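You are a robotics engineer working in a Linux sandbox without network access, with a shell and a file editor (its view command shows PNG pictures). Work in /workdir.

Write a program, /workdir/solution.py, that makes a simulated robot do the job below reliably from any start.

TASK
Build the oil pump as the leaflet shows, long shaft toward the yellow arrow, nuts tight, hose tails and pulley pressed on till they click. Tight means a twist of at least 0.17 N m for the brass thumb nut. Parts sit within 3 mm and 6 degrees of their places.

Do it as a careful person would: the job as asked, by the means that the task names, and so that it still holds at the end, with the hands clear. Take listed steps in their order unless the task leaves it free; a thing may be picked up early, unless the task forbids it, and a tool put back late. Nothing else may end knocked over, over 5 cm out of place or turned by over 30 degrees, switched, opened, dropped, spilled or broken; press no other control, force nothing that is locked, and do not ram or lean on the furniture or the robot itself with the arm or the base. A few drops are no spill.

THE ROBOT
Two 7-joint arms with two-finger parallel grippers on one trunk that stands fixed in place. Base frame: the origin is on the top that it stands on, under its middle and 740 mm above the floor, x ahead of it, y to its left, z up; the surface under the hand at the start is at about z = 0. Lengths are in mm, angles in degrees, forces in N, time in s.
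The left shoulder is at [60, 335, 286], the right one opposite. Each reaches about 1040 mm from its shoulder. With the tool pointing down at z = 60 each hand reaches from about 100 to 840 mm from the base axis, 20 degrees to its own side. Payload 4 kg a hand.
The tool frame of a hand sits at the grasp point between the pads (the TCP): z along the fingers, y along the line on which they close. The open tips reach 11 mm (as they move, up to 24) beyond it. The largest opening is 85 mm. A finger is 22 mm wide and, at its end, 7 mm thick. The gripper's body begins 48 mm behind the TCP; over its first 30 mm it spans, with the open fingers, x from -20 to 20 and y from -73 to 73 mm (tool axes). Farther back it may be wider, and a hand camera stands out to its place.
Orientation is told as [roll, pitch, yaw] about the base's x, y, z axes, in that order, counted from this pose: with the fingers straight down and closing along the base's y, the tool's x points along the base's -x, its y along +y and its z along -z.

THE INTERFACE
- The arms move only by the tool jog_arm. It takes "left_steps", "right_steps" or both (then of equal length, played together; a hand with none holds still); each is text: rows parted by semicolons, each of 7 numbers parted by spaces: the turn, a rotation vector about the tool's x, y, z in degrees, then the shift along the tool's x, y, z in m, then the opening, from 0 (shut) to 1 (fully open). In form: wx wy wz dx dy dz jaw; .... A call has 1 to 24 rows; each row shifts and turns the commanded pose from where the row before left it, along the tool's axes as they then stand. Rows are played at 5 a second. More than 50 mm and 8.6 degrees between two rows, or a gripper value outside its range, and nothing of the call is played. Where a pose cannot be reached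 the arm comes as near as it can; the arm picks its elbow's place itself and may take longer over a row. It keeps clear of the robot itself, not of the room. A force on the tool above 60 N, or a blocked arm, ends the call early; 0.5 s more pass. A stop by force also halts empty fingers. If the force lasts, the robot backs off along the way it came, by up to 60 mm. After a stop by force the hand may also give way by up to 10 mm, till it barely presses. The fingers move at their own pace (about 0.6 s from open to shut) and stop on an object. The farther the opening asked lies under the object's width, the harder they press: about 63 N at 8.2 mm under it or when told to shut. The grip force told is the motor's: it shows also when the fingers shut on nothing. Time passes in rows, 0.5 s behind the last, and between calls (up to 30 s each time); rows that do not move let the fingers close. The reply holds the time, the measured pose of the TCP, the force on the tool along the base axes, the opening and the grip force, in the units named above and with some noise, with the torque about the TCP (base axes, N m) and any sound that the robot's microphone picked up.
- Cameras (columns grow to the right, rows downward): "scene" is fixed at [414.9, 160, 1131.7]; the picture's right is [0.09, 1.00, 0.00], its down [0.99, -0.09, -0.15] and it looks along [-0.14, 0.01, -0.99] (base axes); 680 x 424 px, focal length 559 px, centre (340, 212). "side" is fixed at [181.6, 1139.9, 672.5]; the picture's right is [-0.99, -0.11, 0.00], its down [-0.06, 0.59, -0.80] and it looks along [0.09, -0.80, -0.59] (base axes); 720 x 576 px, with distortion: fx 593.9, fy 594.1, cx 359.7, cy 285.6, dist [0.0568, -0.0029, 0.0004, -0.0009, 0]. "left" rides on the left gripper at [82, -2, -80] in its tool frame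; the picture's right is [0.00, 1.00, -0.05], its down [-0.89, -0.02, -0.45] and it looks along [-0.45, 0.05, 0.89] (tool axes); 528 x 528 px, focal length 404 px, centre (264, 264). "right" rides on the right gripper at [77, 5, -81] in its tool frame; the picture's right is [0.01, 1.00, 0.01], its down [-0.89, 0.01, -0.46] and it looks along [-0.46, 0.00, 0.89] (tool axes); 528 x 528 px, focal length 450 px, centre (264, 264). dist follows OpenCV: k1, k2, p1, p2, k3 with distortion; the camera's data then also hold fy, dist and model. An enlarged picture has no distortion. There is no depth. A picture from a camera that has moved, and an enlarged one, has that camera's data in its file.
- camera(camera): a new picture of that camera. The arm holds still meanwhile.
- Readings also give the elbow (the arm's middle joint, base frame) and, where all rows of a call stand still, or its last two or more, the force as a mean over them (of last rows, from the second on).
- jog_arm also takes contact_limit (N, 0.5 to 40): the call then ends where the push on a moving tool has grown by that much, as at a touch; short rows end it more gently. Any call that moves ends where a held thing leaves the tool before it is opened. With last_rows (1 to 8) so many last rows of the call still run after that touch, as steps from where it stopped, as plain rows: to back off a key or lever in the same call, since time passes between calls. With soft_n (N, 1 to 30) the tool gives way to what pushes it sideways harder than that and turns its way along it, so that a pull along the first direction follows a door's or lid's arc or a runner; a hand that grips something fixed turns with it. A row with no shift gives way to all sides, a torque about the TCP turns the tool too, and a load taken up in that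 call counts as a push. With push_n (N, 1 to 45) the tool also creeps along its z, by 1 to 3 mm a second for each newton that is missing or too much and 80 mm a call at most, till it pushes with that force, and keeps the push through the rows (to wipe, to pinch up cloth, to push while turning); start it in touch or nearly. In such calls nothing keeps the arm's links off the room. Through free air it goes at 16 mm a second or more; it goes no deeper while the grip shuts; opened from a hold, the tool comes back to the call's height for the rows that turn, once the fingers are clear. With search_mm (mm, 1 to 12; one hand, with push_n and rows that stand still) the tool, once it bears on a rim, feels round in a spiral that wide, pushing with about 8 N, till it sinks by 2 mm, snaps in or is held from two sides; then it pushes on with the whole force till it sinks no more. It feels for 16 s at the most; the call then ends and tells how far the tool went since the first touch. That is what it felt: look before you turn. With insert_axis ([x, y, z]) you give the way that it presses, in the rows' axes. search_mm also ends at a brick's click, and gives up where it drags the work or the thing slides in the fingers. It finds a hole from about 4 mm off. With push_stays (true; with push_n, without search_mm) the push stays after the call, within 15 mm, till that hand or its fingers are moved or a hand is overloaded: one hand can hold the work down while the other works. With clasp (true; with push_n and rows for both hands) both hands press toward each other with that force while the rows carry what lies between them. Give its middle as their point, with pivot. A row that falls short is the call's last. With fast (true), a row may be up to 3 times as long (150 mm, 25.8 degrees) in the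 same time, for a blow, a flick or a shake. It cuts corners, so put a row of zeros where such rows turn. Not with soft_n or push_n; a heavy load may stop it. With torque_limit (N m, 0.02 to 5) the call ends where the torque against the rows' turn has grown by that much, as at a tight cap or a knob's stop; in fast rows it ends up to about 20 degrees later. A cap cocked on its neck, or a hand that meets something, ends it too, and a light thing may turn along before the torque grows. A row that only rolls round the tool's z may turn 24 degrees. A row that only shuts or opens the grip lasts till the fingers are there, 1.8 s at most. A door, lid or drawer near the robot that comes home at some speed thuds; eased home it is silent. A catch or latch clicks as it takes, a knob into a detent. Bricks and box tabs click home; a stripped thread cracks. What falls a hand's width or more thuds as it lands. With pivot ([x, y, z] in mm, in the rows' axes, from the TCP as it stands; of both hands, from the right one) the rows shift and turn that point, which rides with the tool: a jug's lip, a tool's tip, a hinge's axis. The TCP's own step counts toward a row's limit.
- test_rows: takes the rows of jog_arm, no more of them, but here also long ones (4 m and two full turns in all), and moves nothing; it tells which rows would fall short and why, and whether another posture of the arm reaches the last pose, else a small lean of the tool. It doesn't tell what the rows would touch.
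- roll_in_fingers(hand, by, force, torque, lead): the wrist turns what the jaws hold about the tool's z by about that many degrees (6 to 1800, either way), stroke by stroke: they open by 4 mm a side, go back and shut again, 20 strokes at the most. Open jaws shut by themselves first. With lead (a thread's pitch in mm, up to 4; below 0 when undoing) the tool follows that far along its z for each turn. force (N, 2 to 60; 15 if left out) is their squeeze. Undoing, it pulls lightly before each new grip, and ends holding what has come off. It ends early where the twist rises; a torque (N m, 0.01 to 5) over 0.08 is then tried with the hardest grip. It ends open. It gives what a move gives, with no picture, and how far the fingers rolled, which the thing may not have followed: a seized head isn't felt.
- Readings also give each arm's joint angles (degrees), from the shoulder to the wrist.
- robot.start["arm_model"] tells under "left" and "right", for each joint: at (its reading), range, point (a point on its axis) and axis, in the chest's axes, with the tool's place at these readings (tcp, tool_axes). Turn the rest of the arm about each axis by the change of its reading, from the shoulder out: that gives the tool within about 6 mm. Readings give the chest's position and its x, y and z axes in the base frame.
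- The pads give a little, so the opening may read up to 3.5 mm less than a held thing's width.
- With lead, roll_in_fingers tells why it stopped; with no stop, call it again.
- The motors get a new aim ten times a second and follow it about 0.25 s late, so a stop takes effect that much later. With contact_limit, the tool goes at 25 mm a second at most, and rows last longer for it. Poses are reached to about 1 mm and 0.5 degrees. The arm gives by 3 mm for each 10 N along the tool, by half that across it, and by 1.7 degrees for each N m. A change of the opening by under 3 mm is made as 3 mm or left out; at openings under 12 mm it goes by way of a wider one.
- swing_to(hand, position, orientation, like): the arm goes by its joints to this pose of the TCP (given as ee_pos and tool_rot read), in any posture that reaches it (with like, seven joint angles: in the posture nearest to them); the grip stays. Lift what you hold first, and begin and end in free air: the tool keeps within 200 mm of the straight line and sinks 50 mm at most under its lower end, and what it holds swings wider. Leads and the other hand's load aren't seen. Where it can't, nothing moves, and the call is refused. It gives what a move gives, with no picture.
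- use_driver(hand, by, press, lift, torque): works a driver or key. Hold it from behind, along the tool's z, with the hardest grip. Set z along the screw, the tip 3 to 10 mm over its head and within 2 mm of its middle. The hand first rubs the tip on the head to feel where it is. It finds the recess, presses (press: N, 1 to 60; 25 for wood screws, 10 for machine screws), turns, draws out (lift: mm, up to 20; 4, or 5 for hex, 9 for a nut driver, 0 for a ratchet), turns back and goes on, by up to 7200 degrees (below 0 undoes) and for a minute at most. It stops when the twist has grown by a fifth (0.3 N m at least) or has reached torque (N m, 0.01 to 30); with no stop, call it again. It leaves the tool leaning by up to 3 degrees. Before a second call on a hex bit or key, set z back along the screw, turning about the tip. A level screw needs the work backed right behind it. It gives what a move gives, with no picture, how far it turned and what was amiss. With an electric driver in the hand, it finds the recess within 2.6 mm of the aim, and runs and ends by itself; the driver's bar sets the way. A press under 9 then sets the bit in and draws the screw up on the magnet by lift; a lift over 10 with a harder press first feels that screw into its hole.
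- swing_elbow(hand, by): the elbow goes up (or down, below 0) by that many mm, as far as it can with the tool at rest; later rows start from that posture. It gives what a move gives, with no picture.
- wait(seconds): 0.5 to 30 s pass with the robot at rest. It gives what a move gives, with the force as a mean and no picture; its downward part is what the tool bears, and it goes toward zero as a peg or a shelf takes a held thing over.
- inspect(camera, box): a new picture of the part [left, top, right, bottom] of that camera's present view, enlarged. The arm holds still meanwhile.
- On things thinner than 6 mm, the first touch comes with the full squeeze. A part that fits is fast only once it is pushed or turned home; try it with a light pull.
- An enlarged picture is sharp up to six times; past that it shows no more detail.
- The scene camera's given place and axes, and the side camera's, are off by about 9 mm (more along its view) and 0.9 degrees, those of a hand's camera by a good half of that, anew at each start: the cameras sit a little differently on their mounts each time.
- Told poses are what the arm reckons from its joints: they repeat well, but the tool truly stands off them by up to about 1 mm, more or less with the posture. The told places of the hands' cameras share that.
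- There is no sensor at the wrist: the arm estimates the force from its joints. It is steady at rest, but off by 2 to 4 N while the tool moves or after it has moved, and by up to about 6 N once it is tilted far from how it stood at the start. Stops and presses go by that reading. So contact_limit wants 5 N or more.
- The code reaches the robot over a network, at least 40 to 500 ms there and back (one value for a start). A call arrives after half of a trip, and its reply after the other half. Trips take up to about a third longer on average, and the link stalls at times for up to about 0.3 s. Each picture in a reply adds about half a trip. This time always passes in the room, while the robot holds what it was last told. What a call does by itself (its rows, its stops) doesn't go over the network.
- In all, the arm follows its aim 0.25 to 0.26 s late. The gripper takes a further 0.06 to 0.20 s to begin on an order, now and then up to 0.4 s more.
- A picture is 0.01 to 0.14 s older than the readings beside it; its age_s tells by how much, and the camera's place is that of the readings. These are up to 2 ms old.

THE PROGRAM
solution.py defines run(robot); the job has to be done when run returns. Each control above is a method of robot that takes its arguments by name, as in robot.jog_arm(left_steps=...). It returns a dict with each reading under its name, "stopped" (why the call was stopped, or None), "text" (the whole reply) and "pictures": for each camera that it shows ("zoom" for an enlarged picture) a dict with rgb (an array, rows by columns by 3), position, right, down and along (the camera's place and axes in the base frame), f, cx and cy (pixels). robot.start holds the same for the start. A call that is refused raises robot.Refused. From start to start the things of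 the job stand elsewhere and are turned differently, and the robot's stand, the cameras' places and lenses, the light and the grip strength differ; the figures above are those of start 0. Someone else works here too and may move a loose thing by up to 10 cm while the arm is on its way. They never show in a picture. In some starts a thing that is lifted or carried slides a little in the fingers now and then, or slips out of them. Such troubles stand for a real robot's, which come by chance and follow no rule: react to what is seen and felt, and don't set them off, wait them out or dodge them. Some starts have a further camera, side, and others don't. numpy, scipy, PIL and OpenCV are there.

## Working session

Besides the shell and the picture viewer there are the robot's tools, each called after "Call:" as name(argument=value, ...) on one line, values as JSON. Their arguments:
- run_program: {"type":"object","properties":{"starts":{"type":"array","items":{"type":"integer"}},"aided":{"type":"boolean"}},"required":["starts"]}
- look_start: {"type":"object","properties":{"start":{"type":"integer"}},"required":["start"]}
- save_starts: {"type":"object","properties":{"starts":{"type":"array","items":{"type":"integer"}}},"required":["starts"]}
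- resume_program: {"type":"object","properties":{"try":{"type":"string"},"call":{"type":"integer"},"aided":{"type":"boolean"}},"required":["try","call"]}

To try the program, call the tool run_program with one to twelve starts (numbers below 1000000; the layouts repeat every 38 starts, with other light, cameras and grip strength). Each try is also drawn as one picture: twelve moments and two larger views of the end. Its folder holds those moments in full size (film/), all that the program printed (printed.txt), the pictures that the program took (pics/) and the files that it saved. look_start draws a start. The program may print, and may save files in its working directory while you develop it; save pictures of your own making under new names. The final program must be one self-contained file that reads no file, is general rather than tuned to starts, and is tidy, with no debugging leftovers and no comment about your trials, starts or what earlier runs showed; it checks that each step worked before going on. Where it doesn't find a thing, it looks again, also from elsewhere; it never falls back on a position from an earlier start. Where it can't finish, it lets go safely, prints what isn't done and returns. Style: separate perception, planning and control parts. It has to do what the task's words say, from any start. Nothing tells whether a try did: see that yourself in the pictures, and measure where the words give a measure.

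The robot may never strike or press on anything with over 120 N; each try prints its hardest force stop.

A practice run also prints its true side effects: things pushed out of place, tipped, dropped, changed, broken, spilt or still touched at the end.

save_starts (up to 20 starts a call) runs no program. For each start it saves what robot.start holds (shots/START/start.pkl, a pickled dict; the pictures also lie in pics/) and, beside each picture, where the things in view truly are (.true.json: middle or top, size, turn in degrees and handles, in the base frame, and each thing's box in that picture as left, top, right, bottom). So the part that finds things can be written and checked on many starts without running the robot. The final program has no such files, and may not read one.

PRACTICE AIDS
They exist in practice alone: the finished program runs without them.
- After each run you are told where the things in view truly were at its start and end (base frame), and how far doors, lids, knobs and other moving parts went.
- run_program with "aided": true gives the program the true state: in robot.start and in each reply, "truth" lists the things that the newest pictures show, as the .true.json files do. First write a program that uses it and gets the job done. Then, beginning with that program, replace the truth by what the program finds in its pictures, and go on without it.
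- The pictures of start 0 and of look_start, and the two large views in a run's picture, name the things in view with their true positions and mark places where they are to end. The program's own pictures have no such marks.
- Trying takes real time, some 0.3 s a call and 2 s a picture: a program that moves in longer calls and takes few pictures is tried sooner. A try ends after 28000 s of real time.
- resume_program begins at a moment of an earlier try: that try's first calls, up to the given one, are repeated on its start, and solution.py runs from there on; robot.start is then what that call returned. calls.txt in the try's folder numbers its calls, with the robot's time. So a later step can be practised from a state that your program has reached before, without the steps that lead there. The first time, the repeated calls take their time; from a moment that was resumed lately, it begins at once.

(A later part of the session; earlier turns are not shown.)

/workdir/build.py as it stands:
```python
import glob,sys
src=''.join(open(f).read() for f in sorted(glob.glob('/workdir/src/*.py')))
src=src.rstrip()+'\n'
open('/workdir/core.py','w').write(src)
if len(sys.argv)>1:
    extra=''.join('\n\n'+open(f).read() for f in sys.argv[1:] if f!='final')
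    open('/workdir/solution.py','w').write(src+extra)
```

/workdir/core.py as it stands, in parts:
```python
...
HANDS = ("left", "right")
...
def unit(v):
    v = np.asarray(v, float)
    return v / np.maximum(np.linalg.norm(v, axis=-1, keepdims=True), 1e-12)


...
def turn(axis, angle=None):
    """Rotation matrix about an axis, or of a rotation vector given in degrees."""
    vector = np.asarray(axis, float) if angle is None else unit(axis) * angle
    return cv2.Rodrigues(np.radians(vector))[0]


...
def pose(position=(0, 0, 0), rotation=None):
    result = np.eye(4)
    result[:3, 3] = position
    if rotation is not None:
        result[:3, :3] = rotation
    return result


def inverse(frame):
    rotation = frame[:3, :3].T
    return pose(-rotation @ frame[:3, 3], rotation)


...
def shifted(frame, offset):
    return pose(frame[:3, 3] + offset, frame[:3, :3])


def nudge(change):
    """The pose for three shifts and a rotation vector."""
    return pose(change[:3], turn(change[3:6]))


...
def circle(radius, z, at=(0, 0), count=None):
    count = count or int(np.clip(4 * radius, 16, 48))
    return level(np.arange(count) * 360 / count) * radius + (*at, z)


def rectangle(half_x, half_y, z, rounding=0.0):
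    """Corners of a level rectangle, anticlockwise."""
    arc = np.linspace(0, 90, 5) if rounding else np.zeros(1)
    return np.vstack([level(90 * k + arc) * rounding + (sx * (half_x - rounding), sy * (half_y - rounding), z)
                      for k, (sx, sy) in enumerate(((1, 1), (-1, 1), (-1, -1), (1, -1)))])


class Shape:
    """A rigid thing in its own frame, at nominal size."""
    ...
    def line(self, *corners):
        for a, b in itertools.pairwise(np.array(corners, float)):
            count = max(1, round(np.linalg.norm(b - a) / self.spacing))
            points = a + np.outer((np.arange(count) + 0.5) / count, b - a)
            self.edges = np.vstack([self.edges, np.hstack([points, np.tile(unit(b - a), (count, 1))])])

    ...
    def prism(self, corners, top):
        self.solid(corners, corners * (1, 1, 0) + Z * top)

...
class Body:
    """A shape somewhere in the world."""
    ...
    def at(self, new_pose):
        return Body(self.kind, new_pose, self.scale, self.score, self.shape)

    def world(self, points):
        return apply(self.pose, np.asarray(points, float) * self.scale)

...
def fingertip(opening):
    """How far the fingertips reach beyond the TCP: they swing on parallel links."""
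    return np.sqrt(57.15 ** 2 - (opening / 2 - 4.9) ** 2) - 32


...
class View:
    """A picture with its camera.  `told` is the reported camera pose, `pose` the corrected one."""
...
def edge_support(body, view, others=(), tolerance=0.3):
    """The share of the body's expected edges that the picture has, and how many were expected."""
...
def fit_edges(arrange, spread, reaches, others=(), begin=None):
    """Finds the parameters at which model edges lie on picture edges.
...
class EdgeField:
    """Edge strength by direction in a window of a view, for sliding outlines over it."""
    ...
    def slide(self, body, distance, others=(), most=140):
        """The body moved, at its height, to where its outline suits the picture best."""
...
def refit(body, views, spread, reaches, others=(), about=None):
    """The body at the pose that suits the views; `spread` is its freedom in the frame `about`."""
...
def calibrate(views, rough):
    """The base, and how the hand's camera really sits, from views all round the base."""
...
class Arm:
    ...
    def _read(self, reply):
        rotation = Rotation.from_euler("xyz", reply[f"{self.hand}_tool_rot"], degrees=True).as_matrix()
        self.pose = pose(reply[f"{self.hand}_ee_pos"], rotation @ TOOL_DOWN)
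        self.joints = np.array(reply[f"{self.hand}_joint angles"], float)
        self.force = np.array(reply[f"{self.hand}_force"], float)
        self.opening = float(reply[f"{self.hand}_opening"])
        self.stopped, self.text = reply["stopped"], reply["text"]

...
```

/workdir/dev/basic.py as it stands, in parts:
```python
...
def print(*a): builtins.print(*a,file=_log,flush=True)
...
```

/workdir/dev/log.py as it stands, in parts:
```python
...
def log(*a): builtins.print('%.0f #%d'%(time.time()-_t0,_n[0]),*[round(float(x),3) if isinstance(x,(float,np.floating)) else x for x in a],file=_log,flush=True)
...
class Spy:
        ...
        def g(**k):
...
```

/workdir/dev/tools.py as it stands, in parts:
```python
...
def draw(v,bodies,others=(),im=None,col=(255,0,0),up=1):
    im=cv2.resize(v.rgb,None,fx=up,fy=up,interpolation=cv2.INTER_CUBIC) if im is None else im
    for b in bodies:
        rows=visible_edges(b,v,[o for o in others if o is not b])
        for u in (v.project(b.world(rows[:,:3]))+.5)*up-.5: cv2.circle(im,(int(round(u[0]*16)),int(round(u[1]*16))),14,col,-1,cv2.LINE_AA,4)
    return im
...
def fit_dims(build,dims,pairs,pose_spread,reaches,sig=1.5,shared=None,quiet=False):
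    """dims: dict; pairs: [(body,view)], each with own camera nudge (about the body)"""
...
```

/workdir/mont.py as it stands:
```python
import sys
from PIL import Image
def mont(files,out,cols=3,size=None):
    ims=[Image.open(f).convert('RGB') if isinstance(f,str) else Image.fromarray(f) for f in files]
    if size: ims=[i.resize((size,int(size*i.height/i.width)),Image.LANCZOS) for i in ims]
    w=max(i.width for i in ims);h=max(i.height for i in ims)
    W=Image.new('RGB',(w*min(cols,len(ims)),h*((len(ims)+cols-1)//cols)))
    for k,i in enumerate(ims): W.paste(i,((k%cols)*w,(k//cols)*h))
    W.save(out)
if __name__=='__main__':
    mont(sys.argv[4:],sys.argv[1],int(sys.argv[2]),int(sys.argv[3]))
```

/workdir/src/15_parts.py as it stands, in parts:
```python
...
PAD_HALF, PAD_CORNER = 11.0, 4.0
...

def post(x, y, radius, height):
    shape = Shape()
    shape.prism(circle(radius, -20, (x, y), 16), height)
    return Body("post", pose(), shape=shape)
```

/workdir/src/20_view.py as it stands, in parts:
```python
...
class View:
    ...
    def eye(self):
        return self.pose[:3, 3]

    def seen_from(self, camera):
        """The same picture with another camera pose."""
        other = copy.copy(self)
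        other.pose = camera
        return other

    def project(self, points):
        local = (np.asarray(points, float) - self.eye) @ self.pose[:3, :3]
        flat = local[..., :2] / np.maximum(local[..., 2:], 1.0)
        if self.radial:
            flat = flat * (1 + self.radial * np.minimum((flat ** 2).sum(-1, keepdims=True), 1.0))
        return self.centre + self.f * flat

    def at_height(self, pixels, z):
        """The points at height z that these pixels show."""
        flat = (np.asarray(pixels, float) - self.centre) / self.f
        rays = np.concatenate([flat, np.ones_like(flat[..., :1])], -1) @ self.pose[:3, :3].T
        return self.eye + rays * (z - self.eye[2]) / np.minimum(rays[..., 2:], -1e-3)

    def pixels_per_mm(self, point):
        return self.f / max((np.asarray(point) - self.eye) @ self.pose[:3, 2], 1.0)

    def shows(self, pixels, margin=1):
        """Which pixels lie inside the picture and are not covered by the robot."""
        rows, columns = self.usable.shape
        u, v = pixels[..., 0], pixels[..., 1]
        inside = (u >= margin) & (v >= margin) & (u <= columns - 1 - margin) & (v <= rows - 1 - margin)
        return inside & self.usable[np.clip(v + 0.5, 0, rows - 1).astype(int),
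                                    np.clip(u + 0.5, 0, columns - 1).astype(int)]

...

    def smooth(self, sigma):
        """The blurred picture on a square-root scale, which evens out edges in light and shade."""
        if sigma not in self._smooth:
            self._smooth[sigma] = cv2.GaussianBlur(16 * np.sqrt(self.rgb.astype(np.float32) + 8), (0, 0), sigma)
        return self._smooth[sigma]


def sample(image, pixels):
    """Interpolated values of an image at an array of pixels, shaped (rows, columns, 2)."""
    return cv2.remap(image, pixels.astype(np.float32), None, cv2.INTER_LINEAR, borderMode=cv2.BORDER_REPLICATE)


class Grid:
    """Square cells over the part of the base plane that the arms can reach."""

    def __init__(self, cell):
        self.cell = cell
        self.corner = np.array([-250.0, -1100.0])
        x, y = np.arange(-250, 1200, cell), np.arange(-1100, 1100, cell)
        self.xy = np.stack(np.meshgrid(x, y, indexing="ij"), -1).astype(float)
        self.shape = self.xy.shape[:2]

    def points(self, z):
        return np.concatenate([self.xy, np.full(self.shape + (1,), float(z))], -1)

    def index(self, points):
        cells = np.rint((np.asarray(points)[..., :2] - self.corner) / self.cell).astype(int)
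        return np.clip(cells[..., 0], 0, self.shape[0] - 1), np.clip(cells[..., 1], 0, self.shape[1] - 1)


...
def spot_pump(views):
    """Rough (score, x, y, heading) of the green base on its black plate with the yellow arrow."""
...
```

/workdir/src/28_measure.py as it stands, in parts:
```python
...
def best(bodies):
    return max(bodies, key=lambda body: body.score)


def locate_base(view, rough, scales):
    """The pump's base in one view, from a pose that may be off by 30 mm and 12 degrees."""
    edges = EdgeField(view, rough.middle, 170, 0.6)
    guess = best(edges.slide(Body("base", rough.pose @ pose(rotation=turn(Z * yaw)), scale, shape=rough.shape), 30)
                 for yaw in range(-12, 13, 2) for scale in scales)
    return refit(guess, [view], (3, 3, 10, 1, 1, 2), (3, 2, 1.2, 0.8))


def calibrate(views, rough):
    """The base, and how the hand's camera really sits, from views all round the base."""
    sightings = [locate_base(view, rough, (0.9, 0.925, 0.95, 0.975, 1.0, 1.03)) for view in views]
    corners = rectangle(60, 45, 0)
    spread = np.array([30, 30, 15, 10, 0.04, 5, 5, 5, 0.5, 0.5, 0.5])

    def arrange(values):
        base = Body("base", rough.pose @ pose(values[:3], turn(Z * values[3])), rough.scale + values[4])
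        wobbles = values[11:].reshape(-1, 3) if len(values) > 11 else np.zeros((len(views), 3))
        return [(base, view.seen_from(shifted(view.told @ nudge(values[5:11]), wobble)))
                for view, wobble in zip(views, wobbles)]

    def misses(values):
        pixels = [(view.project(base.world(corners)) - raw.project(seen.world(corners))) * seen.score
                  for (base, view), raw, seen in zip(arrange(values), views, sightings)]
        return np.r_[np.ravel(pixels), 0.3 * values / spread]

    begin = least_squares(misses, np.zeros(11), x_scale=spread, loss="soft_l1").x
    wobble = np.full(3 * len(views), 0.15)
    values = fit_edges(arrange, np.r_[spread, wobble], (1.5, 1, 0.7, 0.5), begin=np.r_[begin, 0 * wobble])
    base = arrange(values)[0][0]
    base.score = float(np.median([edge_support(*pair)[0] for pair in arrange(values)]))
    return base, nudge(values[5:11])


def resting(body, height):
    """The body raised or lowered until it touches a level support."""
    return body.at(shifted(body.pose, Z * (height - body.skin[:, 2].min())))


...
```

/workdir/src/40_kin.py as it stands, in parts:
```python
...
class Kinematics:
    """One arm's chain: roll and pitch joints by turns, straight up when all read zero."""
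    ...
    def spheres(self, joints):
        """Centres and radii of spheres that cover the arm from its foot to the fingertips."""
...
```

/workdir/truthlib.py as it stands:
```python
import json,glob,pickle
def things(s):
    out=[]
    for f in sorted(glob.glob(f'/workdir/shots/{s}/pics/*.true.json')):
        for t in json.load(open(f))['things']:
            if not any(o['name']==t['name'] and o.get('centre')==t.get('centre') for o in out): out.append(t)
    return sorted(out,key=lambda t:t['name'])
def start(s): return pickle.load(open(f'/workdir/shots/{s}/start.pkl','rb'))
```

```bash
cd /workdir && grep -E 'cal |=====|NO PL|touch \[|searched|pressed|rolled \[|sound|click|Trace|Error' runs/009_start10/log.txt | sed 's/array//g; s/  */ /g; s/.*q3//' | cut -c1-200; cd runs/009_start0; python3 ../../mont.py ../../v/a.png 4 330 $(ls d*dowel_seat.jpg d*case_held.jpg d*cover_held.jpg d*shortgear_seat.jpg d*hosetail*.jpg d*pulley_pump.jpg d*pulley_seat.jpg)
```

```text
25 #11 left cal [268.35 247.99 23.31] 92.668 0.987 0.841 [-0.83 0.83 7.86 0.3 0.13 -0.72]
43 #23 right cal [268.98 249.03 22.88] 92.218 0.988 0.911 [ 6.24 3.13 4.39 0.56 -0.03 -0.13]
43 #23 ===== bush (18, 0)
59 #35 touch [17.99 -0.23 -5.57]
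61 #38 ===== bush (-18, 0)
81 #51 touch [-17.58 0.09 -5.42]
83 #54 ===== dowel (52, 0)
99 #66 touch [51.04 0.43 -2.59]
102 #67 searched [51.26 0.39 -8.56]
105 #70 ===== dowel (-52, 0)
121 #82 touch [-52.23 0.17 -5.59]
134 #83 searched [-52.08 0.16 -13.86]
136 #86 ===== case (0, 0)
163 #102 touch [0.14 0.28 0.61]
166 #105 ===== long gear (18, 0)
191 #120 touch [ 18.01 -0.41 -11.78]
195 #123 ===== short gear (-18, 0)
213 #135 touch [-18.3 -0.27 -11.18]
246 #136 searched [-18.79 -0.02 -11.48]
250 #139 ===== cover (0, 0)
281 #154 touch [ 0.21 0.5 21.19]
284 #157 ===== nut (50, 34)
284 #157 NO PLAN
284 #157 ===== nut (-50, -34)
301 #169 touch [-50.02 -34.49 36.58]
356 #170 rolled [-49.87 -35.39 34.87]
429 #172 rolled [-50.13 -35.32 33.64]
517 #174 rolled [-48.9 -34.81 32.53]
520 #178 ===== nut (50, -34)
520 #178 NO PLAN
520 #178 ===== nut (-50, 34)
521 #178 NO PLAN
521 #178 ===== hose tail (0, 32)
565 #196 touch [-0.22 31.17 33.49]
580 #197 pressed [-0.13 33.43 23.03]
586 #200 ===== hose tail (0, -32)
586 #200 NO PLAN
586 #200 ===== pulley (18, 0)
606 #212 touch [18.77 -0.28 64.16]
620 #213 pressed [19.03 -0.46 62.64]
```

View /workdir/v/a.png

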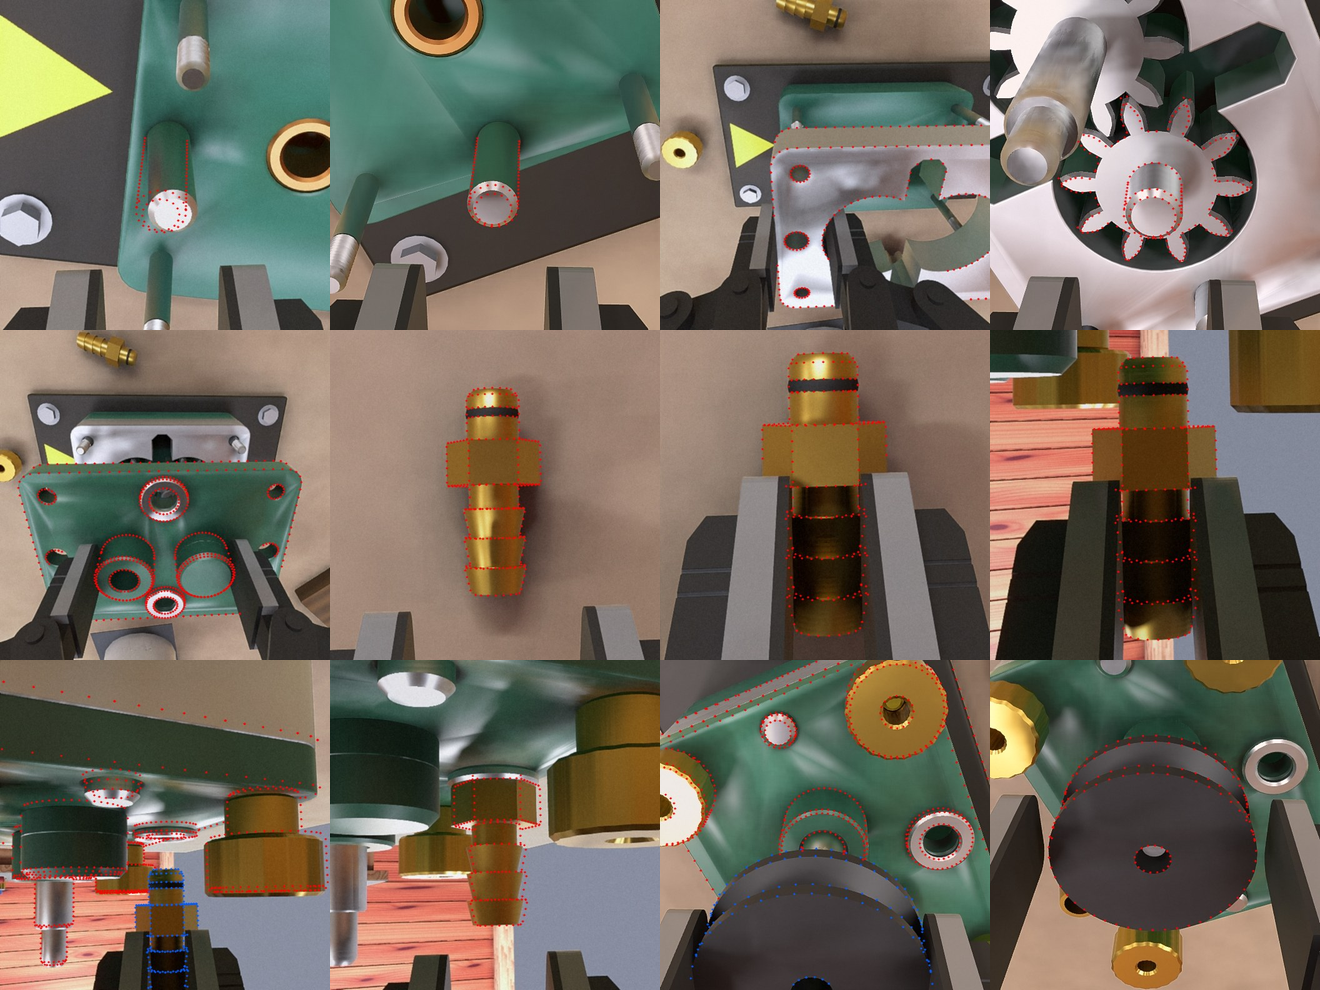

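```bash
cd /workdir && grep heard runs/009_start*/log.txt | sed 's/t [0-9.]* \[.*q3//' | cut -c1-150; grep -B1 -E ' roll ' runs/009_start*/log.txt | grep -oE '(roll . 1 \{.by.: [0-9]+| t [0-9.]+ \[[^]]*\] \[[^]]*\]|q3 [-0-9.]+|rolled: [0-9.]+ . strokes: [0-9]+)' | tr '\n' ' ' | sed 's/roll l/\n/g' | cut -c1-150; echo; grep -E -B1 'swin' runs/009_start0/log.txt | grep -oE '(swin|jog_) . .* t [0-9.]+ \[[^]]*\] \[[^]]*\]' | sed 's/{.*}//' | head -14; sed -n '189,191p' runs/009_start0/calls.txt | cut -c1-200
cat > dev/s2.py <<'E'
from tools import *
ims=[]
for run in ['006_start3','006_start24','006_start34']:
    D,p=pickle.load(open(f'/workdir/runs/{run}/data.pkl','rb'))
    ims+=[[d[1]['rgb'] for d in D[h] if d[0]=='fingers'][1] for h in D]
mont(ims,'/workdir/v/a.png',3,420)
E
cd dev; python3 s2.py
```

```text
runs/009_start0/log.txt:1421 #284    jog_ l 12 {'push_n': 42}  -14.1  heard: snap
runs/009_start0/log.txt:1512 #303    jog_ r 12 {'push_n': 42}  -0.6  heard: snap
runs/009_start10/log.txt:580 #197    jog_ r 12 {'push_n': 42}  -0.2  heard: snap
runs/009_start10/log.txt:620 #213    jog_ r 12 {'push_n': 42}  4.3  heard: snap

 1 {'by': 720  t 361.7 [302.8, 320.0, 97.9] [-0.6, -0.7, -0.4] q3 -77.3 rolled: 720.0 | strokes: 5 
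 1 {'by': 1800  t 422.0 [301.8, 319.6, 96.2] [1.0, -0.6, -80.8] q3 -95.7 rolled: 800.0 | strokes: 5 
 1 {'by': 1800  t 474.9 [302.2, 320.0, 94.6] [-0.4, -1.0, -33.3] q3 -86.9 rolled: 515.0 | strokes: 5 
 1 {'by': 720  t 546.0 [355.2, 217.6, 98.5] [0.6, -0.7, -15.2] q3 -56.5 rolled: 720.0 | strokes: 5 
 1 {'by': 1800  t 617.6 [354.9, 217.7, 95.9] [0.9, 0.6, -75.8] q3 -73.3 rolled: 960.0 | strokes: 6 
 1 {'by': 1800  t 657.1 [355.5, 217.2, 95.0] [0.5, -0.6, -31.0] q3 -63.1 rolled: 335.0 | strokes: 4 
 1 {'by': 720  t 727.5 [366.1, 312.5, 99.3] [-0.6, 0.1, 0.2] q3 -58.9 rolled: 720.0 | strokes: 5 
 1 {'by': 1800  t 799.1 [366.8, 312.3, 96.3] [-0.8, 0.2, -60.6] q3 -76.0 rolled: 960.0 | strokes: 6 
 1 {'by': 1800  t 837.3 [366.2, 312.1, 95.8] [0.3, 0.9, 9.8] q3 -57.8 rolled: 322.0 | strokes: 4 
 1 {'by': 720  t 908.5 [291.4, 225.1, 98.2] [-0.2, -0.8, -30.5] q3 -77.7 rolled: 720.0 | strokes: 5 
 1 {'by': 1800  t 968.0 [291.9, 224.9, 95.7] [-0.2, -1.0, -101.3] q3 -96.0 rolled: 790.0 | strokes: 5 
 1 {'by': 1800  t 1020.7 [290.5, 226.0, 94.3] [-0.8, -0.2, -34.4] q3 -82.2 rolled: 508.0 | strokes: 5 
 1 {'by': 720  t 321.6 [303.6, 200.2, 91.7] [0.6, -0.3, -30.1] q3 -70.4 rolled: 720.0 | strokes: 5 
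 1 {'by': 1800  t 381.0 [304.0, 200.5, 90.5] [0.6, 0.4, -89.8] q3 -79.6 rolled: 780.0 | strokes: 5 
 1 {'by': 1800  t 432.8 [303.6, 200.6, 89.4] [-0.2, -0.1, 42.7] q3 -49.0 rolled: 451.0 | strokes: 5 

jog_ r 1  t 1.7 [376.5, 3.1, 330.2] [0.0, -0.1, 0.0]
swin r 1  t 4.9 [388.4, -357.5, 330.4] [0.2, -0.1, -99.9]
jog_ r 2  t 5.8 [389.7, -358.0, 325.8] [-0.3, 0.1, -100.1]
swin l 1  t 19.2 [360.8, 259.3, 175.9] [9.3, 3.2, 57.2]
jog_ l 10  t 23.0 [305.4, 207.7, 239.1] [-15.7, -12.3, 128.7]
swin l 1  t 25.9 [321.6, 248.4, 194.5] [-1.7, -15.1, 164.4]
swin l 1  t 27.9 [366.6, 302.8, 147.8] [9.8, -20.2, -156.7]
jog_ l 4  t 33.8 [359.1, 258.0, 330.9] [-9.6, 3.5, -83.7]
swin l 1  t 36.3 [371.3, 380.8, 329.9] [-6.4, 2.7, -56.8]
swin l 1  t 39.1 [238.4, 607.8, 330.4] [-0.3, -0.1, 0.0]
jog_ r 4  t 56.7 [319.1, 243.9, 330.2] [-9.4, -3.1, 136.2]
swin r 1  t 58.9 [456.8, 34.3, 345.0] [-5.8, -3.2, 104.4]
swin r 1  t 61.8 [388.9, -354.1, 329.8] [0.2, -0.2, 40.2]
jog_ l 3  t 72.2 [463.3, 261.3, 157.1] [0.1, 0.0, -74.9]
189 310.8 s jog_arm
190 312.3 s jog_arm
191 361.7 s roll_in_fingers
```

View /workdir/v/a.png

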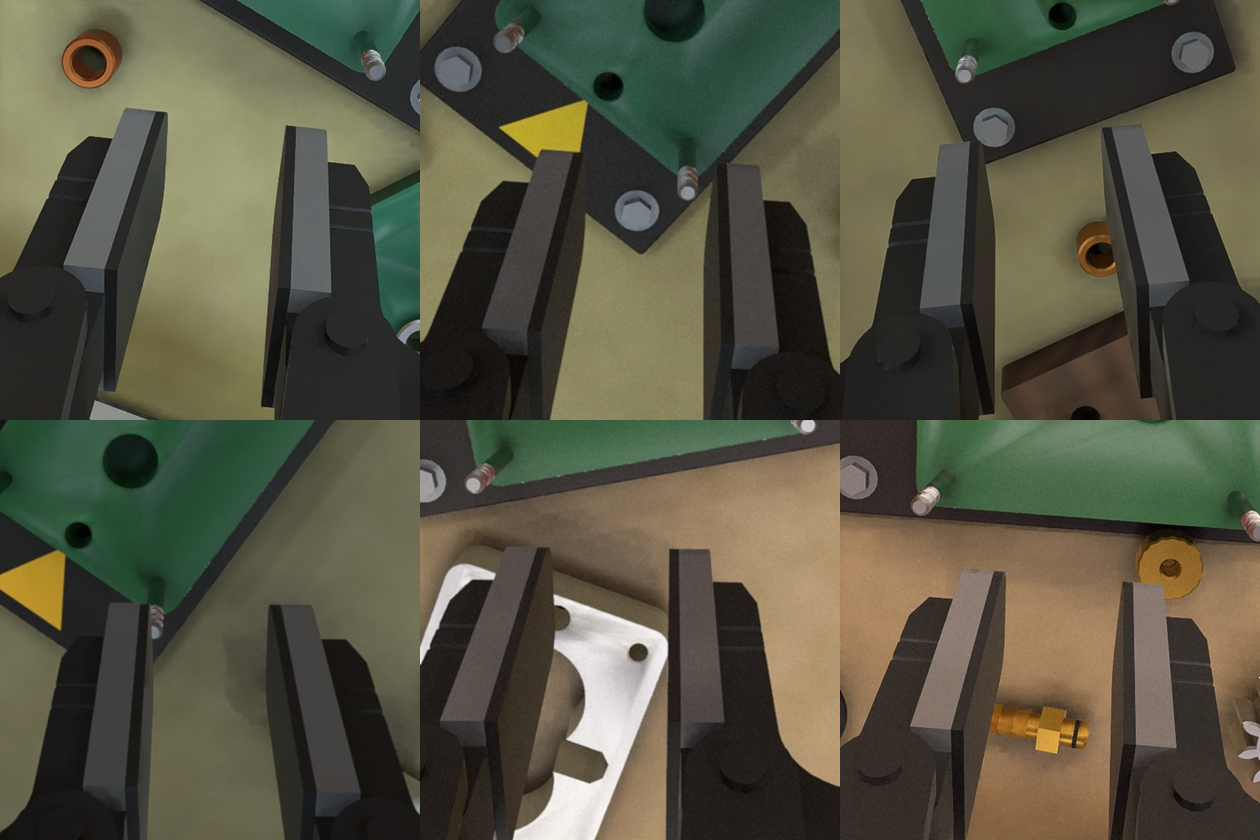

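```bash
cd /workdir/dev && cat > m5.py <<'E'
from tools import *
def pads(opening,dt,L,th,ru,hx,da):
    s=Shape(1.0); tip=fingertip(opening)+dt; a=opening/2+da
    for k in (1,-1):
        s.prism(rectangle(hx,th/2,tip-L)+(0,k*(a+th/2),0),tip-4)
        for x,y in ((hx,a),(hx,a+ru),(hx,a+th),(-hx,a)): s.line((x,k*y,tip-34),(x,k*y,tip-5))
        s.spacing=.4
        s.line((hx-.72,k*(a+.3),tip-1.71),(hx-.72,k*(a+6.3),tip-1.71))
        s.line((hx,k*(a+2),tip-L),(hx,k*(a+6),tip-L)); s.spacing=1
        s.line((10,k*a,tip-L),(-10,k*a,tip-L))
    return s
pairs=[]
for run in ['006_start3','006_start24','006_start34']:
    D,p=pickle.load(open(f'/workdir/runs/{run}/data.pkl','rb'))
    for h in D:
        V=[View(d[1]) for d in D[h] if d[0]=='cal']
        b,c=calibrate(V,Body('base',p,.96))
        d=[d for d in D[h] if d[0]=='fingers'][1]; o=d[4][h+'_opening']
        print(run,h,b.pose[:3,3].round(2),round(b.scale,4),c[:3,3].round(2),o)
        dims=dict(dt=0,L=38,th=6.6,ru=1.5,hx=11,da=0)
        v=View(d[1],c); g=Body('pads',d[2],shape=pads(o,**dims))
        f=refit(g,[v],(1,1,1,.01,.01,.01),(2,1,.6,.3),about=g.pose); print('   ',(inverse(g.pose)@f.pose)[:3,3].round(2),round(f.score,2))
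        dd,pp=fit_dims(lambda **k:pads(o,**k),dims,[(f,v)],[.05,.05,.05,.01,.01,.01],[.6,.4,.3,.2],sig=.4)
        pairs.append(pp[0])
mont([draw(v,[b]) for b,v in pairs[:3]],'/workdir/v/a.png',3,420)
E
python3 m5.py; cd ..; python3 - <<'E'
from truthlib import *
import numpy as np
for s in (3,24,34):
    T=things(s); print(s,[(t['name'][:6],t['size'],t['foot_top_z'],t['centre'][2]) for t in T if t['name'] in('gear case','long shaft gear')])
E
```

```text
006_start3 left [300.65 107.59  24.93] 0.9798 [-0.97  2.43 -1.61] 19.7
    [-0.24 -0.08 -0.03] 0.87
{'dt': -0.01, 'L': 38.01, 'th': 6.6, 'ru': 1.56, 'hx': 11.01, 'da': -0.01} [0.87]
006_start3 right [300.69 107.21  25.26] 0.9822 [-2.35 -2.32  4.53] 20.1
    [ 0.56 -0.03 -1.29] 0.82
{'dt': 0.07, 'L': 37.94, 'th': 6.59, 'ru': 1.52, 'hx': 10.83, 'da': 0.03} [0.83]
006_start24 left [283.28  82.45  24.64] 0.9529 [ 0.49 -0.34 -3.37] 20.5
    [-0.48  0.11  0.72] 0.87
{'dt': 0.0, 'L': 38.0, 'th': 6.64, 'ru': 1.56, 'hx': 10.98, 'da': -0.03} [0.87]
006_start24 right [283.05  83.56  24.02] 0.956 [-0.39 -4.29  0.22] 19.6
    [-0.03 -0.16 -0.86] 0.88
{'dt': 0.05, 'L': 37.96, 'th': 6.63, 'ru': 1.51, 'hx': 10.93, 'da': -0.0} [0.88]
006_start34 left [520.51  -9.65  23.75] 0.9936 [4.28 0.2  1.34] 19.6
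    [ 0.23 -0.02  0.85] 0.85
{'dt': -0.03, 'L': 37.96, 'th': 6.58, 'ru': 1.52, 'hx': 10.99, 'da': 0.0} [0.85]
006_start34 right [520.5   -8.73  24.92] 0.9941 [-1.22 -3.25 -3.7 ] 19.6
    [ 0.25 -0.11 -0.46] 0.85
{'dt': 0.05, 'L': 37.95, 'th': 6.58, 'ru': 1.56, 'hx': 10.89, 'da': 0.01} [0.85]
3 [('gear c', [120.0, 88.0, 20.0], [-8.0, 12.0], 2.0), ('long s', [42.0, 41.0, 85.0], [-8.0, 77.0], 34.0)]
24 [('gear c', [117.0, 86.0, 20.0], [-7.0, 12.0], 2.0), ('long s', [41.0, 40.0, 83.0], [-29.0, 45.0], 8.0)]
34 [('gear c', [122.0, 90.0, 20.0], [-9.0, 12.0], 1.0), ('long s', [43.0, 41.0, 86.0], [-9.0, 77.0], 34.0)]
```

```bash
cd /workdir
python3 mont.py v/a.png 3 520 shots/{5,18,34,2,10,21,24,36,37}/pics/000_scene.png
```

```text
(no output)
```

View /workdir/v/a.png

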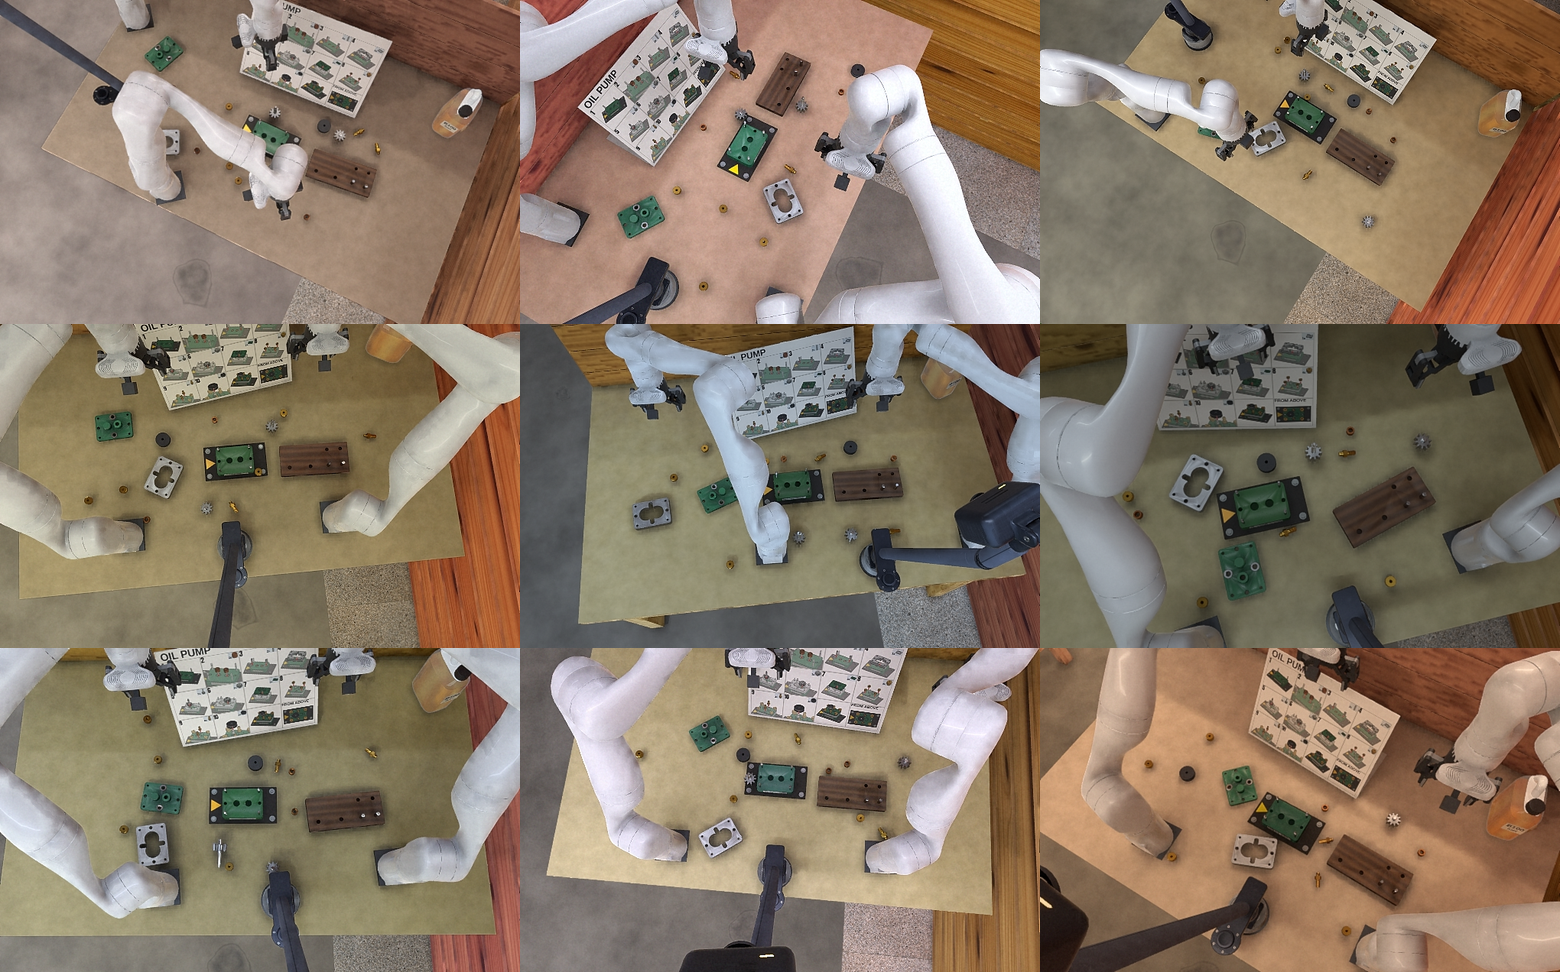

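```bash
cd /workdir && python3 - <<'E'
s=open('src/15_parts.py').read()
s=s.replace('''def post(x''','''def pads_shape(opening):
    """The edges of the finger pads that a hand's own camera sees."""
    shape, tip = Shape(0.7), fingertip(opening)
    for side in (1, -1):
        face, rubber, back = side * (opening / 2 + np.array([0, 1.55, 6.6]))
        shape.prism(rectangle(PAD_HALF, 3.3, tip - 38) + Y * (face + back) / 2, tip - PAD_CORNER)
        for x, y in ((PAD_HALF, face), (PAD_HALF, rubber), (PAD_HALF, back), (-PAD_HALF, face)):
            shape.line((x, y, tip - 34), (x, y, tip - 5))
        shape.line((10.28, face, tip - 1.71), (10.28, back, tip - 1.71))
        shape.line((PAD_HALF, back, tip - 38), (PAD_HALF, face, tip - 38), (-PAD_HALF, face, tip - 38))
    return shape


def post(x''')
open('src/15_parts.py','w').write(s)
s=open('src/28_measure.py').read()
a=s.index('def calibrate('); b=s.index('def resting(')
s=s[:a]+'''def locate_pads(view, pads):
    """The pads where they seem to be if the camera sat as told."""
    edges = EdgeField(view, pads.middle, 50, 2.5)
    sight = unit(pads.middle - view.eye)
    guesses = [edges.slide(pads.at(shifted(pads.pose, sight * depth)), 14) for depth in range(-20, 21, 4)]
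    return refit(best(guesses), [view], (4, 4, 4, 0.5, 0.5, 0.5), (1.5, 1, 0.6, 0.3))


def calibrate(views, rough, pads_view, pads):
    """The base, and how the hand's camera really sits, from views round the base and one of the pads."""
    sightings = [locate_base(view, rough, (0.9, 0.925, 0.95, 0.975, 1.0, 1.03)) for view in views]
    sightings.append(locate_pads(pads_view, pads))
    spread = np.r_[30, 30, 15, 10, 0.04, 5, 5, 5, 0.5, 0.5, 0.5, np.full(3 * len(views), 0.15)]

    def arrange(values):
        base = Body("base", rough.pose @ pose(values[:3], turn(Z * values[3])), rough.scale + values[4])
        correction = nudge(values[5:11])
        pairs = [(base, view.seen_from(shifted(view.told @ correction, wobble)))
                 for view, wobble in zip(views, values[11:].reshape(-1, 3))]
        return pairs + [(pads, pads_view.seen_from(pads_view.told @ correction))]

    def misses(values):
        pixels = [view.project(body.world(seen.shape.edges[::20, :3]))
                  - raw.project(seen.world(seen.shape.edges[::20, :3]))
                  for (body, view), raw, seen in zip(arrange(values), views + [pads_view], sightings) if seen.score > 0.4]
        return np.concatenate([miss.ravel() for miss in pixels] + [values / spread])

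    begin = least_squares(misses, 0 * spread, x_scale=spread, loss="soft_l1", max_nfev=60).x
    values = fit_edges(arrange, spread, (1, 0.7, 0.4, 0.3), begin=begin)
    base = arrange(values)[0][0]
    base.score = min(edge_support(*pair)[0] for pair in arrange(values))
    return base, nudge(values[5:11])


'''+s[b:]
open('src/28_measure.py','w').write(s)
s=open('src/20_view.py').read()
s=s.replace('''    def at_height(self, pixels, z):
        """The points at height z that these pixels show."""
        flat = (np.asarray(pixels, float) - self.centre) / self.f
        rays = np.concatenate([flat, np.ones_like(flat[..., :1])], -1) @ self.pose[:3, :3].T
''','''    def rays(self, pixels):
        flat = (np.asarray(pixels, float) - self.centre) / self.f
        return np.concatenate([flat, np.ones_like(flat[..., :1])], -1) @ self.pose[:3, :3].T

    def pixels(self, step=1):
        rows, columns = self.usable.shape
        return np.stack(np.meshgrid(np.arange(0, columns, step), np.arange(0, rows, step)), -1)

    def at_height(self, pixels, z):
        """The points at height z that these pixels show."""
        rays = self.rays(pixels)
''')
s=s.replace('''class Grid:''','''def stitched(wide, tiles):
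    """A wide view at twice its size, sharpened with enlarged views from the same place."""
    view = copy.copy(wide)
    view.rgb = cv2.resize(wide.rgb, None, fx=2, fy=2, interpolation=cv2.INTER_CUBIC)
    view.f, view.centre = 2 * wide.f, 2 * wide.centre + 0.5
    view.usable, view._smooth = np.ones(view.rgb.shape[:2], bool), {}
    far = view.eye + 1e4 * view.rays(view.pixels())
    total, weights = 0.01 * view.rgb.astype(np.float32), 0.01
    for tile in tiles:
        pixels = tile.project(far)
        weight = np.clip(np.minimum(pixels, np.array(tile.usable.shape[::-1]) - 1 - pixels).min(-1) / 12, 0, 1)
        total, weights = total + sample(tile.rgb, pixels) * weight[..., None], weights + weight[..., None]
    view.rgb = np.rint(total / weights).astype(np.uint8)
    return view


class Grid:''')
open('src/20_view.py','w').write(s)
E
python3 build.py; cd dev; cat > m6.py <<'E'
from tools import *
ims=[]
for run in ['006_start3','006_start24','006_start34']:
    D,p=pickle.load(open(f'/workdir/runs/{run}/data.pkl','rb'))
    for h in D:
        V=[View(d[1]) for d in D[h] if d[0]=='cal']
        d=[d for d in D[h] if d[0]=='fingers'][1]; o=d[4][h+'_opening']
        for sub in (V,V[:2]):
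            t=time.time();b,c=calibrate(sub,Body('base',p,.96),View(d[1]),Body('pads',d[2],shape=pads_shape(o)))
            print(run,h,b.pose[:3,3].round(2),round(b.scale,4),c[:3,3].round(2),round(b.score,2),'bench',round(b.pose[2,3]-33*b.scale,2),round(time.time()-t,1))
        t=time.time(); v=stitched(View(D[h][0][1]),[View(d[1]) for d in D[h][1:5]]); ims.append(v.rgb); print(time.time()-t)
mont([ims[2],ims[5]],'/workdir/v/a.png',2,800)
E
python3 m6.py
```

```text
006_start3 left [300.61 107.61  24.56] 0.9814 [-0.72  2.16 -1.71] 0.85 bench -7.82 0.8
006_start3 left [300.58 107.44  23.93] 0.9835 [-0.72  2.18 -1.73] 0.92 bench -8.53 0.4
0.5689117908477783
006_start3 right [300.76 107.17  25.11] 0.9777 [-2.3  -2.45  5.81] 0.79 bench -7.16 0.8
006_start3 right [300.7  107.17  25.07] 0.9782 [-2.25 -2.41  5.82] 0.87 bench -7.22 0.4
0.44118189811706543
006_start24 left [283.29  82.53  24.43] 0.957 [ 0.26 -0.49 -4.31] 0.85 bench -7.15 0.9
006_start24 left [283.39  82.36  23.78] 0.9588 [ 0.32 -0.43 -4.34] 0.88 bench -7.86 0.4
0.44306015968322754
006_start24 right [283.07  83.58  24.1 ] 0.9571 [-0.13 -4.28 -0.15] 0.82 bench -7.49 0.9
006_start24 right [282.9   83.5   24.82] 0.9549 [-0.1  -4.34 -0.12] 0.84 bench -6.69 0.5
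0.45386481285095215
006_start34 left [520.52  -9.65  23.72] 0.9923 [4.38 0.23 1.7 ] 0.81 bench -9.02 0.9
006_start34 left [520.65  -9.54  23.39] 0.9937 [4.39 0.23 1.72] 0.85 bench -9.41 0.4
0.4485447406768799
006_start34 right [520.49  -8.76  24.93] 0.9924 [-1.16 -3.27 -3.25] 0.82 bench -7.82 0.9
006_start34 right [520.39  -8.78  25.56] 0.9905 [-1.09 -3.3  -3.24] 0.9 bench -7.12 0.4
0.4552028179168701
```

View /workdir/v/a.png

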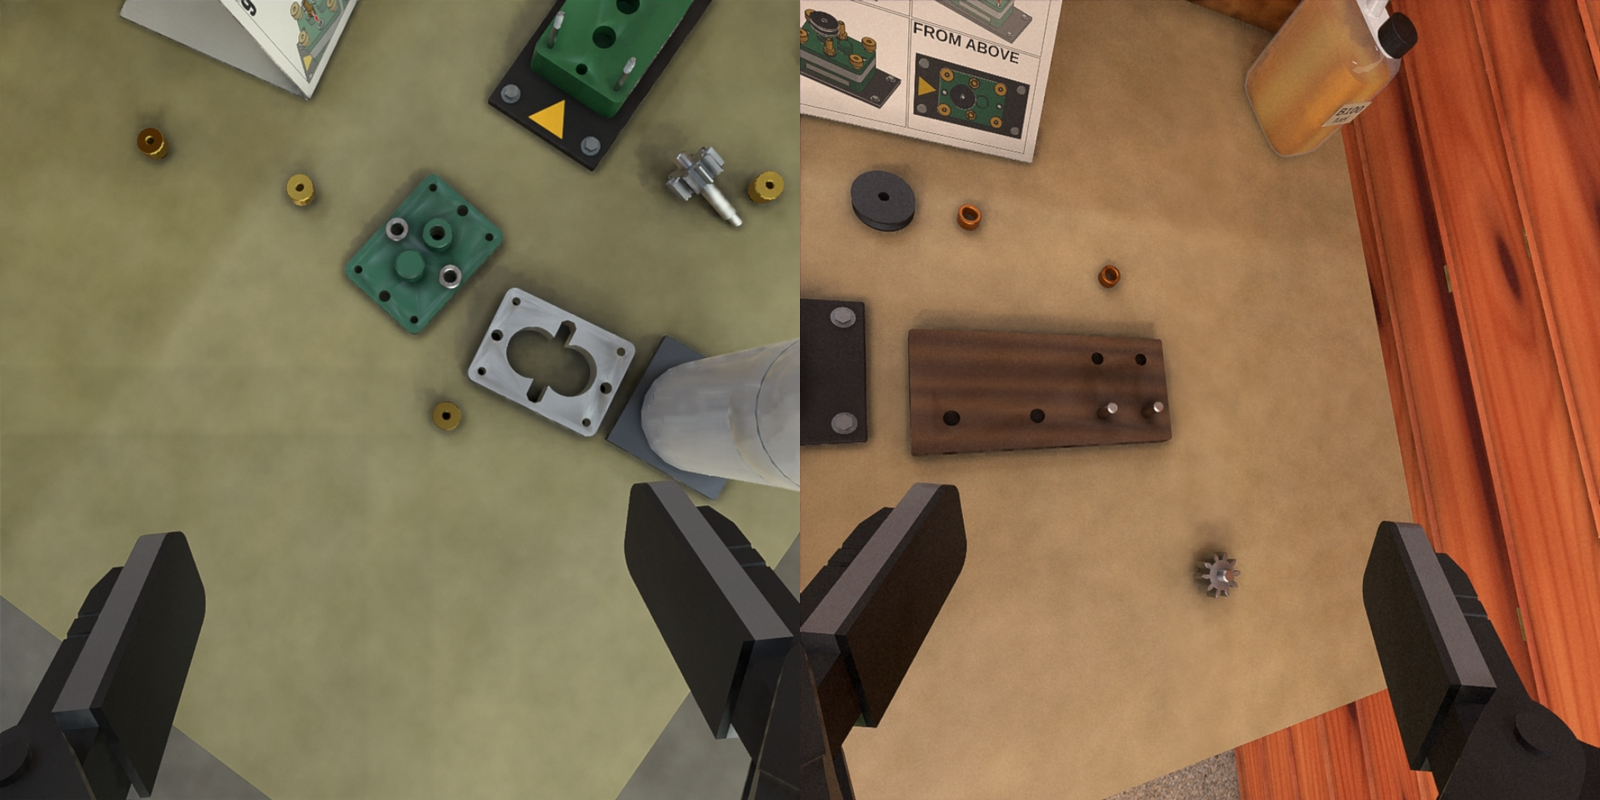

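```bash
cd /workdir && python3 - <<'E'
s=open('src/20_view.py').read()
s=s.replace('''        total, weights = total + sample(tile.rgb, pixels) * weight[..., None], weights + weight[..., None]
''','''        patch = sample(tile.rgb, pixels)
        exposure = view.rgb[weight > 0].mean(0) / patch[weight > 0].mean(0)
        total, weights = total + patch * exposure * weight[..., None], weights + weight[..., None]
''').replace("np.rint(total / weights).astype(np.uint8)","np.clip(np.rint(total / weights), 0, 255).astype(np.uint8)")
s=s.replace('''    def smooth(self, sigma):''','''    def hide_spheres(self, centres, radii):
        mask = np.ones(self.usable.shape, np.uint8)
        for centre, radius in zip(centres, radii):
            if (centre - self.eye) @ self.pose[:3, 2] > 2 * radius:
                pixel = np.rint(self.project(centre)).astype(int).tolist()
                cv2.circle(mask, pixel, int(radius * self.pixels_per_mm(centre)), 0, -1)
        self.usable = self.usable & mask.astype(bool)

    def smooth(self, sigma):''')
open('src/20_view.py','w').write(s)
E
cat > src/22_bench.py <<'E'
def disc(radius):
    return cv2.getStructuringElement(cv2.MORPH_ELLIPSE, (2 * max(1, round(radius)) + 1,) * 2)


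def morph(mask, operation, radius):
    return cv2.morphologyEx(mask.astype(np.uint8), operation, disc(radius)).astype(bool)


def tint(logs):
    """Red and blue against green, from the logarithms of a colour."""
    return logs[..., ::2] - logs[..., 1:2]


def bare_bench(view, likely):
    """The mask of the smooth, evenly coloured bench top; `likely` are points that mostly lie on it."""
    logs = np.log(cv2.GaussianBlur(view.rgb.astype(np.float32), (0, 0), 1.3) + 10)
    slope = np.sqrt(sum(cv2.Sobel(logs, cv2.CV_32F, *order, scale=1 / 8) ** 2 for order in ((1, 0), (0, 1))).sum(-1))
    pixels = view.project(likely)
    u, v = np.rint(pixels[view.shows(pixels)]).astype(int).T
    if len(u) < 60:
        return np.zeros_like(view.usable)
    usual = np.median(logs[v, u], axis=0)
    off_colour = np.linalg.norm(tint(logs) - np.median(tint(logs[v, u]), axis=0), axis=-1)
    even = (slope < np.clip(3.5 * np.percentile(slope[v, u], 40), 0.025, 0.045)) & (off_colour < 0.24)
    labels, count = ndimage.label(morph(even & view.usable, cv2.MORPH_OPEN, 2))
    numbers = np.arange(count + 1)
    area = np.bincount(labels.ravel()) / view.pixels_per_mm(likely[view.shows(pixels)].mean(0)) ** 2
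    brightness = ndimage.mean(logs[..., 1], labels, numbers) - usual[1]
    alike = (ndimage.mean(off_colour, labels, numbers) < 0.09) & (abs(brightness) < 0.7) & (area > 2500)
    keep = alike | (np.bincount(labels[v, u], minlength=count + 1) > 0.25 * len(u))
    keep[0] = False
    return keep[labels]


class Relief:
    """How high whatever stands on the bench can be at most: every line of sight to bare bench is free."""
    CELL, TOP = 10.0, 500.0

    def __init__(self, centre):
        self.grid = Grid(self.CELL)
        self.height = np.full(self.grid.shape, self.TOP)
        self.near_pump = abs(np.linalg.norm(self.grid.xy - centre[:2], axis=-1) - 180) < 60
        self._room = None

    @property
    def bare(self):
        return self.height == 0

    def likely_bench(self, z):
        return self.grid.points(z)[self.bare if self.bare.sum() > 500 else self.near_pump]

    def carve(self, view, free, z, doubt):
        """Lowers the relief to the lines of sight through the free pixels, less a rim of `doubt` mm."""
        density = view.f / np.linalg.norm(view.at_height(view.centre, z) - view.eye)
        free = morph(morph(free, cv2.MORPH_CLOSE, 15 * density), cv2.MORPH_ERODE, doubt * density)
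        for height in np.arange(0, min(self.TOP, view.eye[2] - z - 20), self.CELL):
            cells = np.nonzero(self.height > height)
            pixels = view.project(np.column_stack([self.grid.xy[cells], np.full(len(cells[0]), z + height)]))
            seen = view.shows(pixels)
            u, v = np.rint(pixels[seen]).astype(int).T
            seen[seen] = free[v, u]
            self.height[cells[0][seen], cells[1][seen]] = height
        self._room = None

    def lower(self, centres, radii, heights):
        for centre, radius, height in zip(centres, radii, heights):
            under = np.linalg.norm(self.grid.xy - centre[:2], axis=-1) < radius
            self.height[under] = np.minimum(self.height[under], max(height, 0))
        self._room = None

    def room(self, points):
        """The distance from each point to the relief; negative inside it."""
        if self._room is None:
            solid = self.height[..., None] > np.arange(0, self.TOP, self.CELL) + self.CELL / 2
            outside, inside = (ndimage.distance_transform_edt(mask) for mask in (~solid, solid))
            self._room = (outside - np.minimum(inside, 6)) * self.CELL
        layers = np.clip(np.rint(points[..., 2] / self.CELL), 0, self._room.shape[2] - 1).astype(int)
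        return self._room[(*self.grid.index(points), layers)]


E
python3 build.py; cd dev; cat > b1.py <<'E'
from tools import *
from truthlib import *
ims=[]
for s in map(int,sys.argv[1:]):
    st=start(s); V={k:View(p) for k,p in st['pictures'].items()}
    sc,x,y,yaw=spot_pump(V.values()); R=Relief(np.array([x,y]))
    K={h:Kinematics(st,h) for h in HANDS}; t=time.time()
    for k in ('scene','side','left','right'):
        if k not in V: continue
        v=V[k]
        for h in HANDS:
            c,r=K[h].spheres(np.array(st[h+'_joint angles'])); v.hide_spheres(c,r+12)
        m=bare_bench(v,R.likely_bench(-4)); R.carve(v,m,-4,20 if k in('scene','side') else 8)
        if k=='scene': im=v.rgb.copy(); im[m]=im[m]*.6+(0,0,100); ims.append(cv2.resize(im,(440,290)))
    R.room(np.zeros((1,3))); print(s,time.time()-t)
    H=cv2.applyColorMap((R.height/2).astype(np.uint8),cv2.COLORMAP_JET)[...,::-1].copy()
    for T in things(s): H[R.grid.index(np.array(T['centre']))]=255
    ims.append(cv2.resize(H[::-1,::-1],None,fx=2,fy=2,interpolation=0))
mont(ims,'/workdir/v/a.png',4)
E
python3 b1.py 5 18 34 2 10 21 24 37
```

```text
5 0.7812750339508057
18 0.6343450546264648
34 0.7183973789215088
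2 0.739093542098999
10 0.6793789863586426
21 0.7016887664794922
24 0.7465455532073975
37 0.7357761859893799
```

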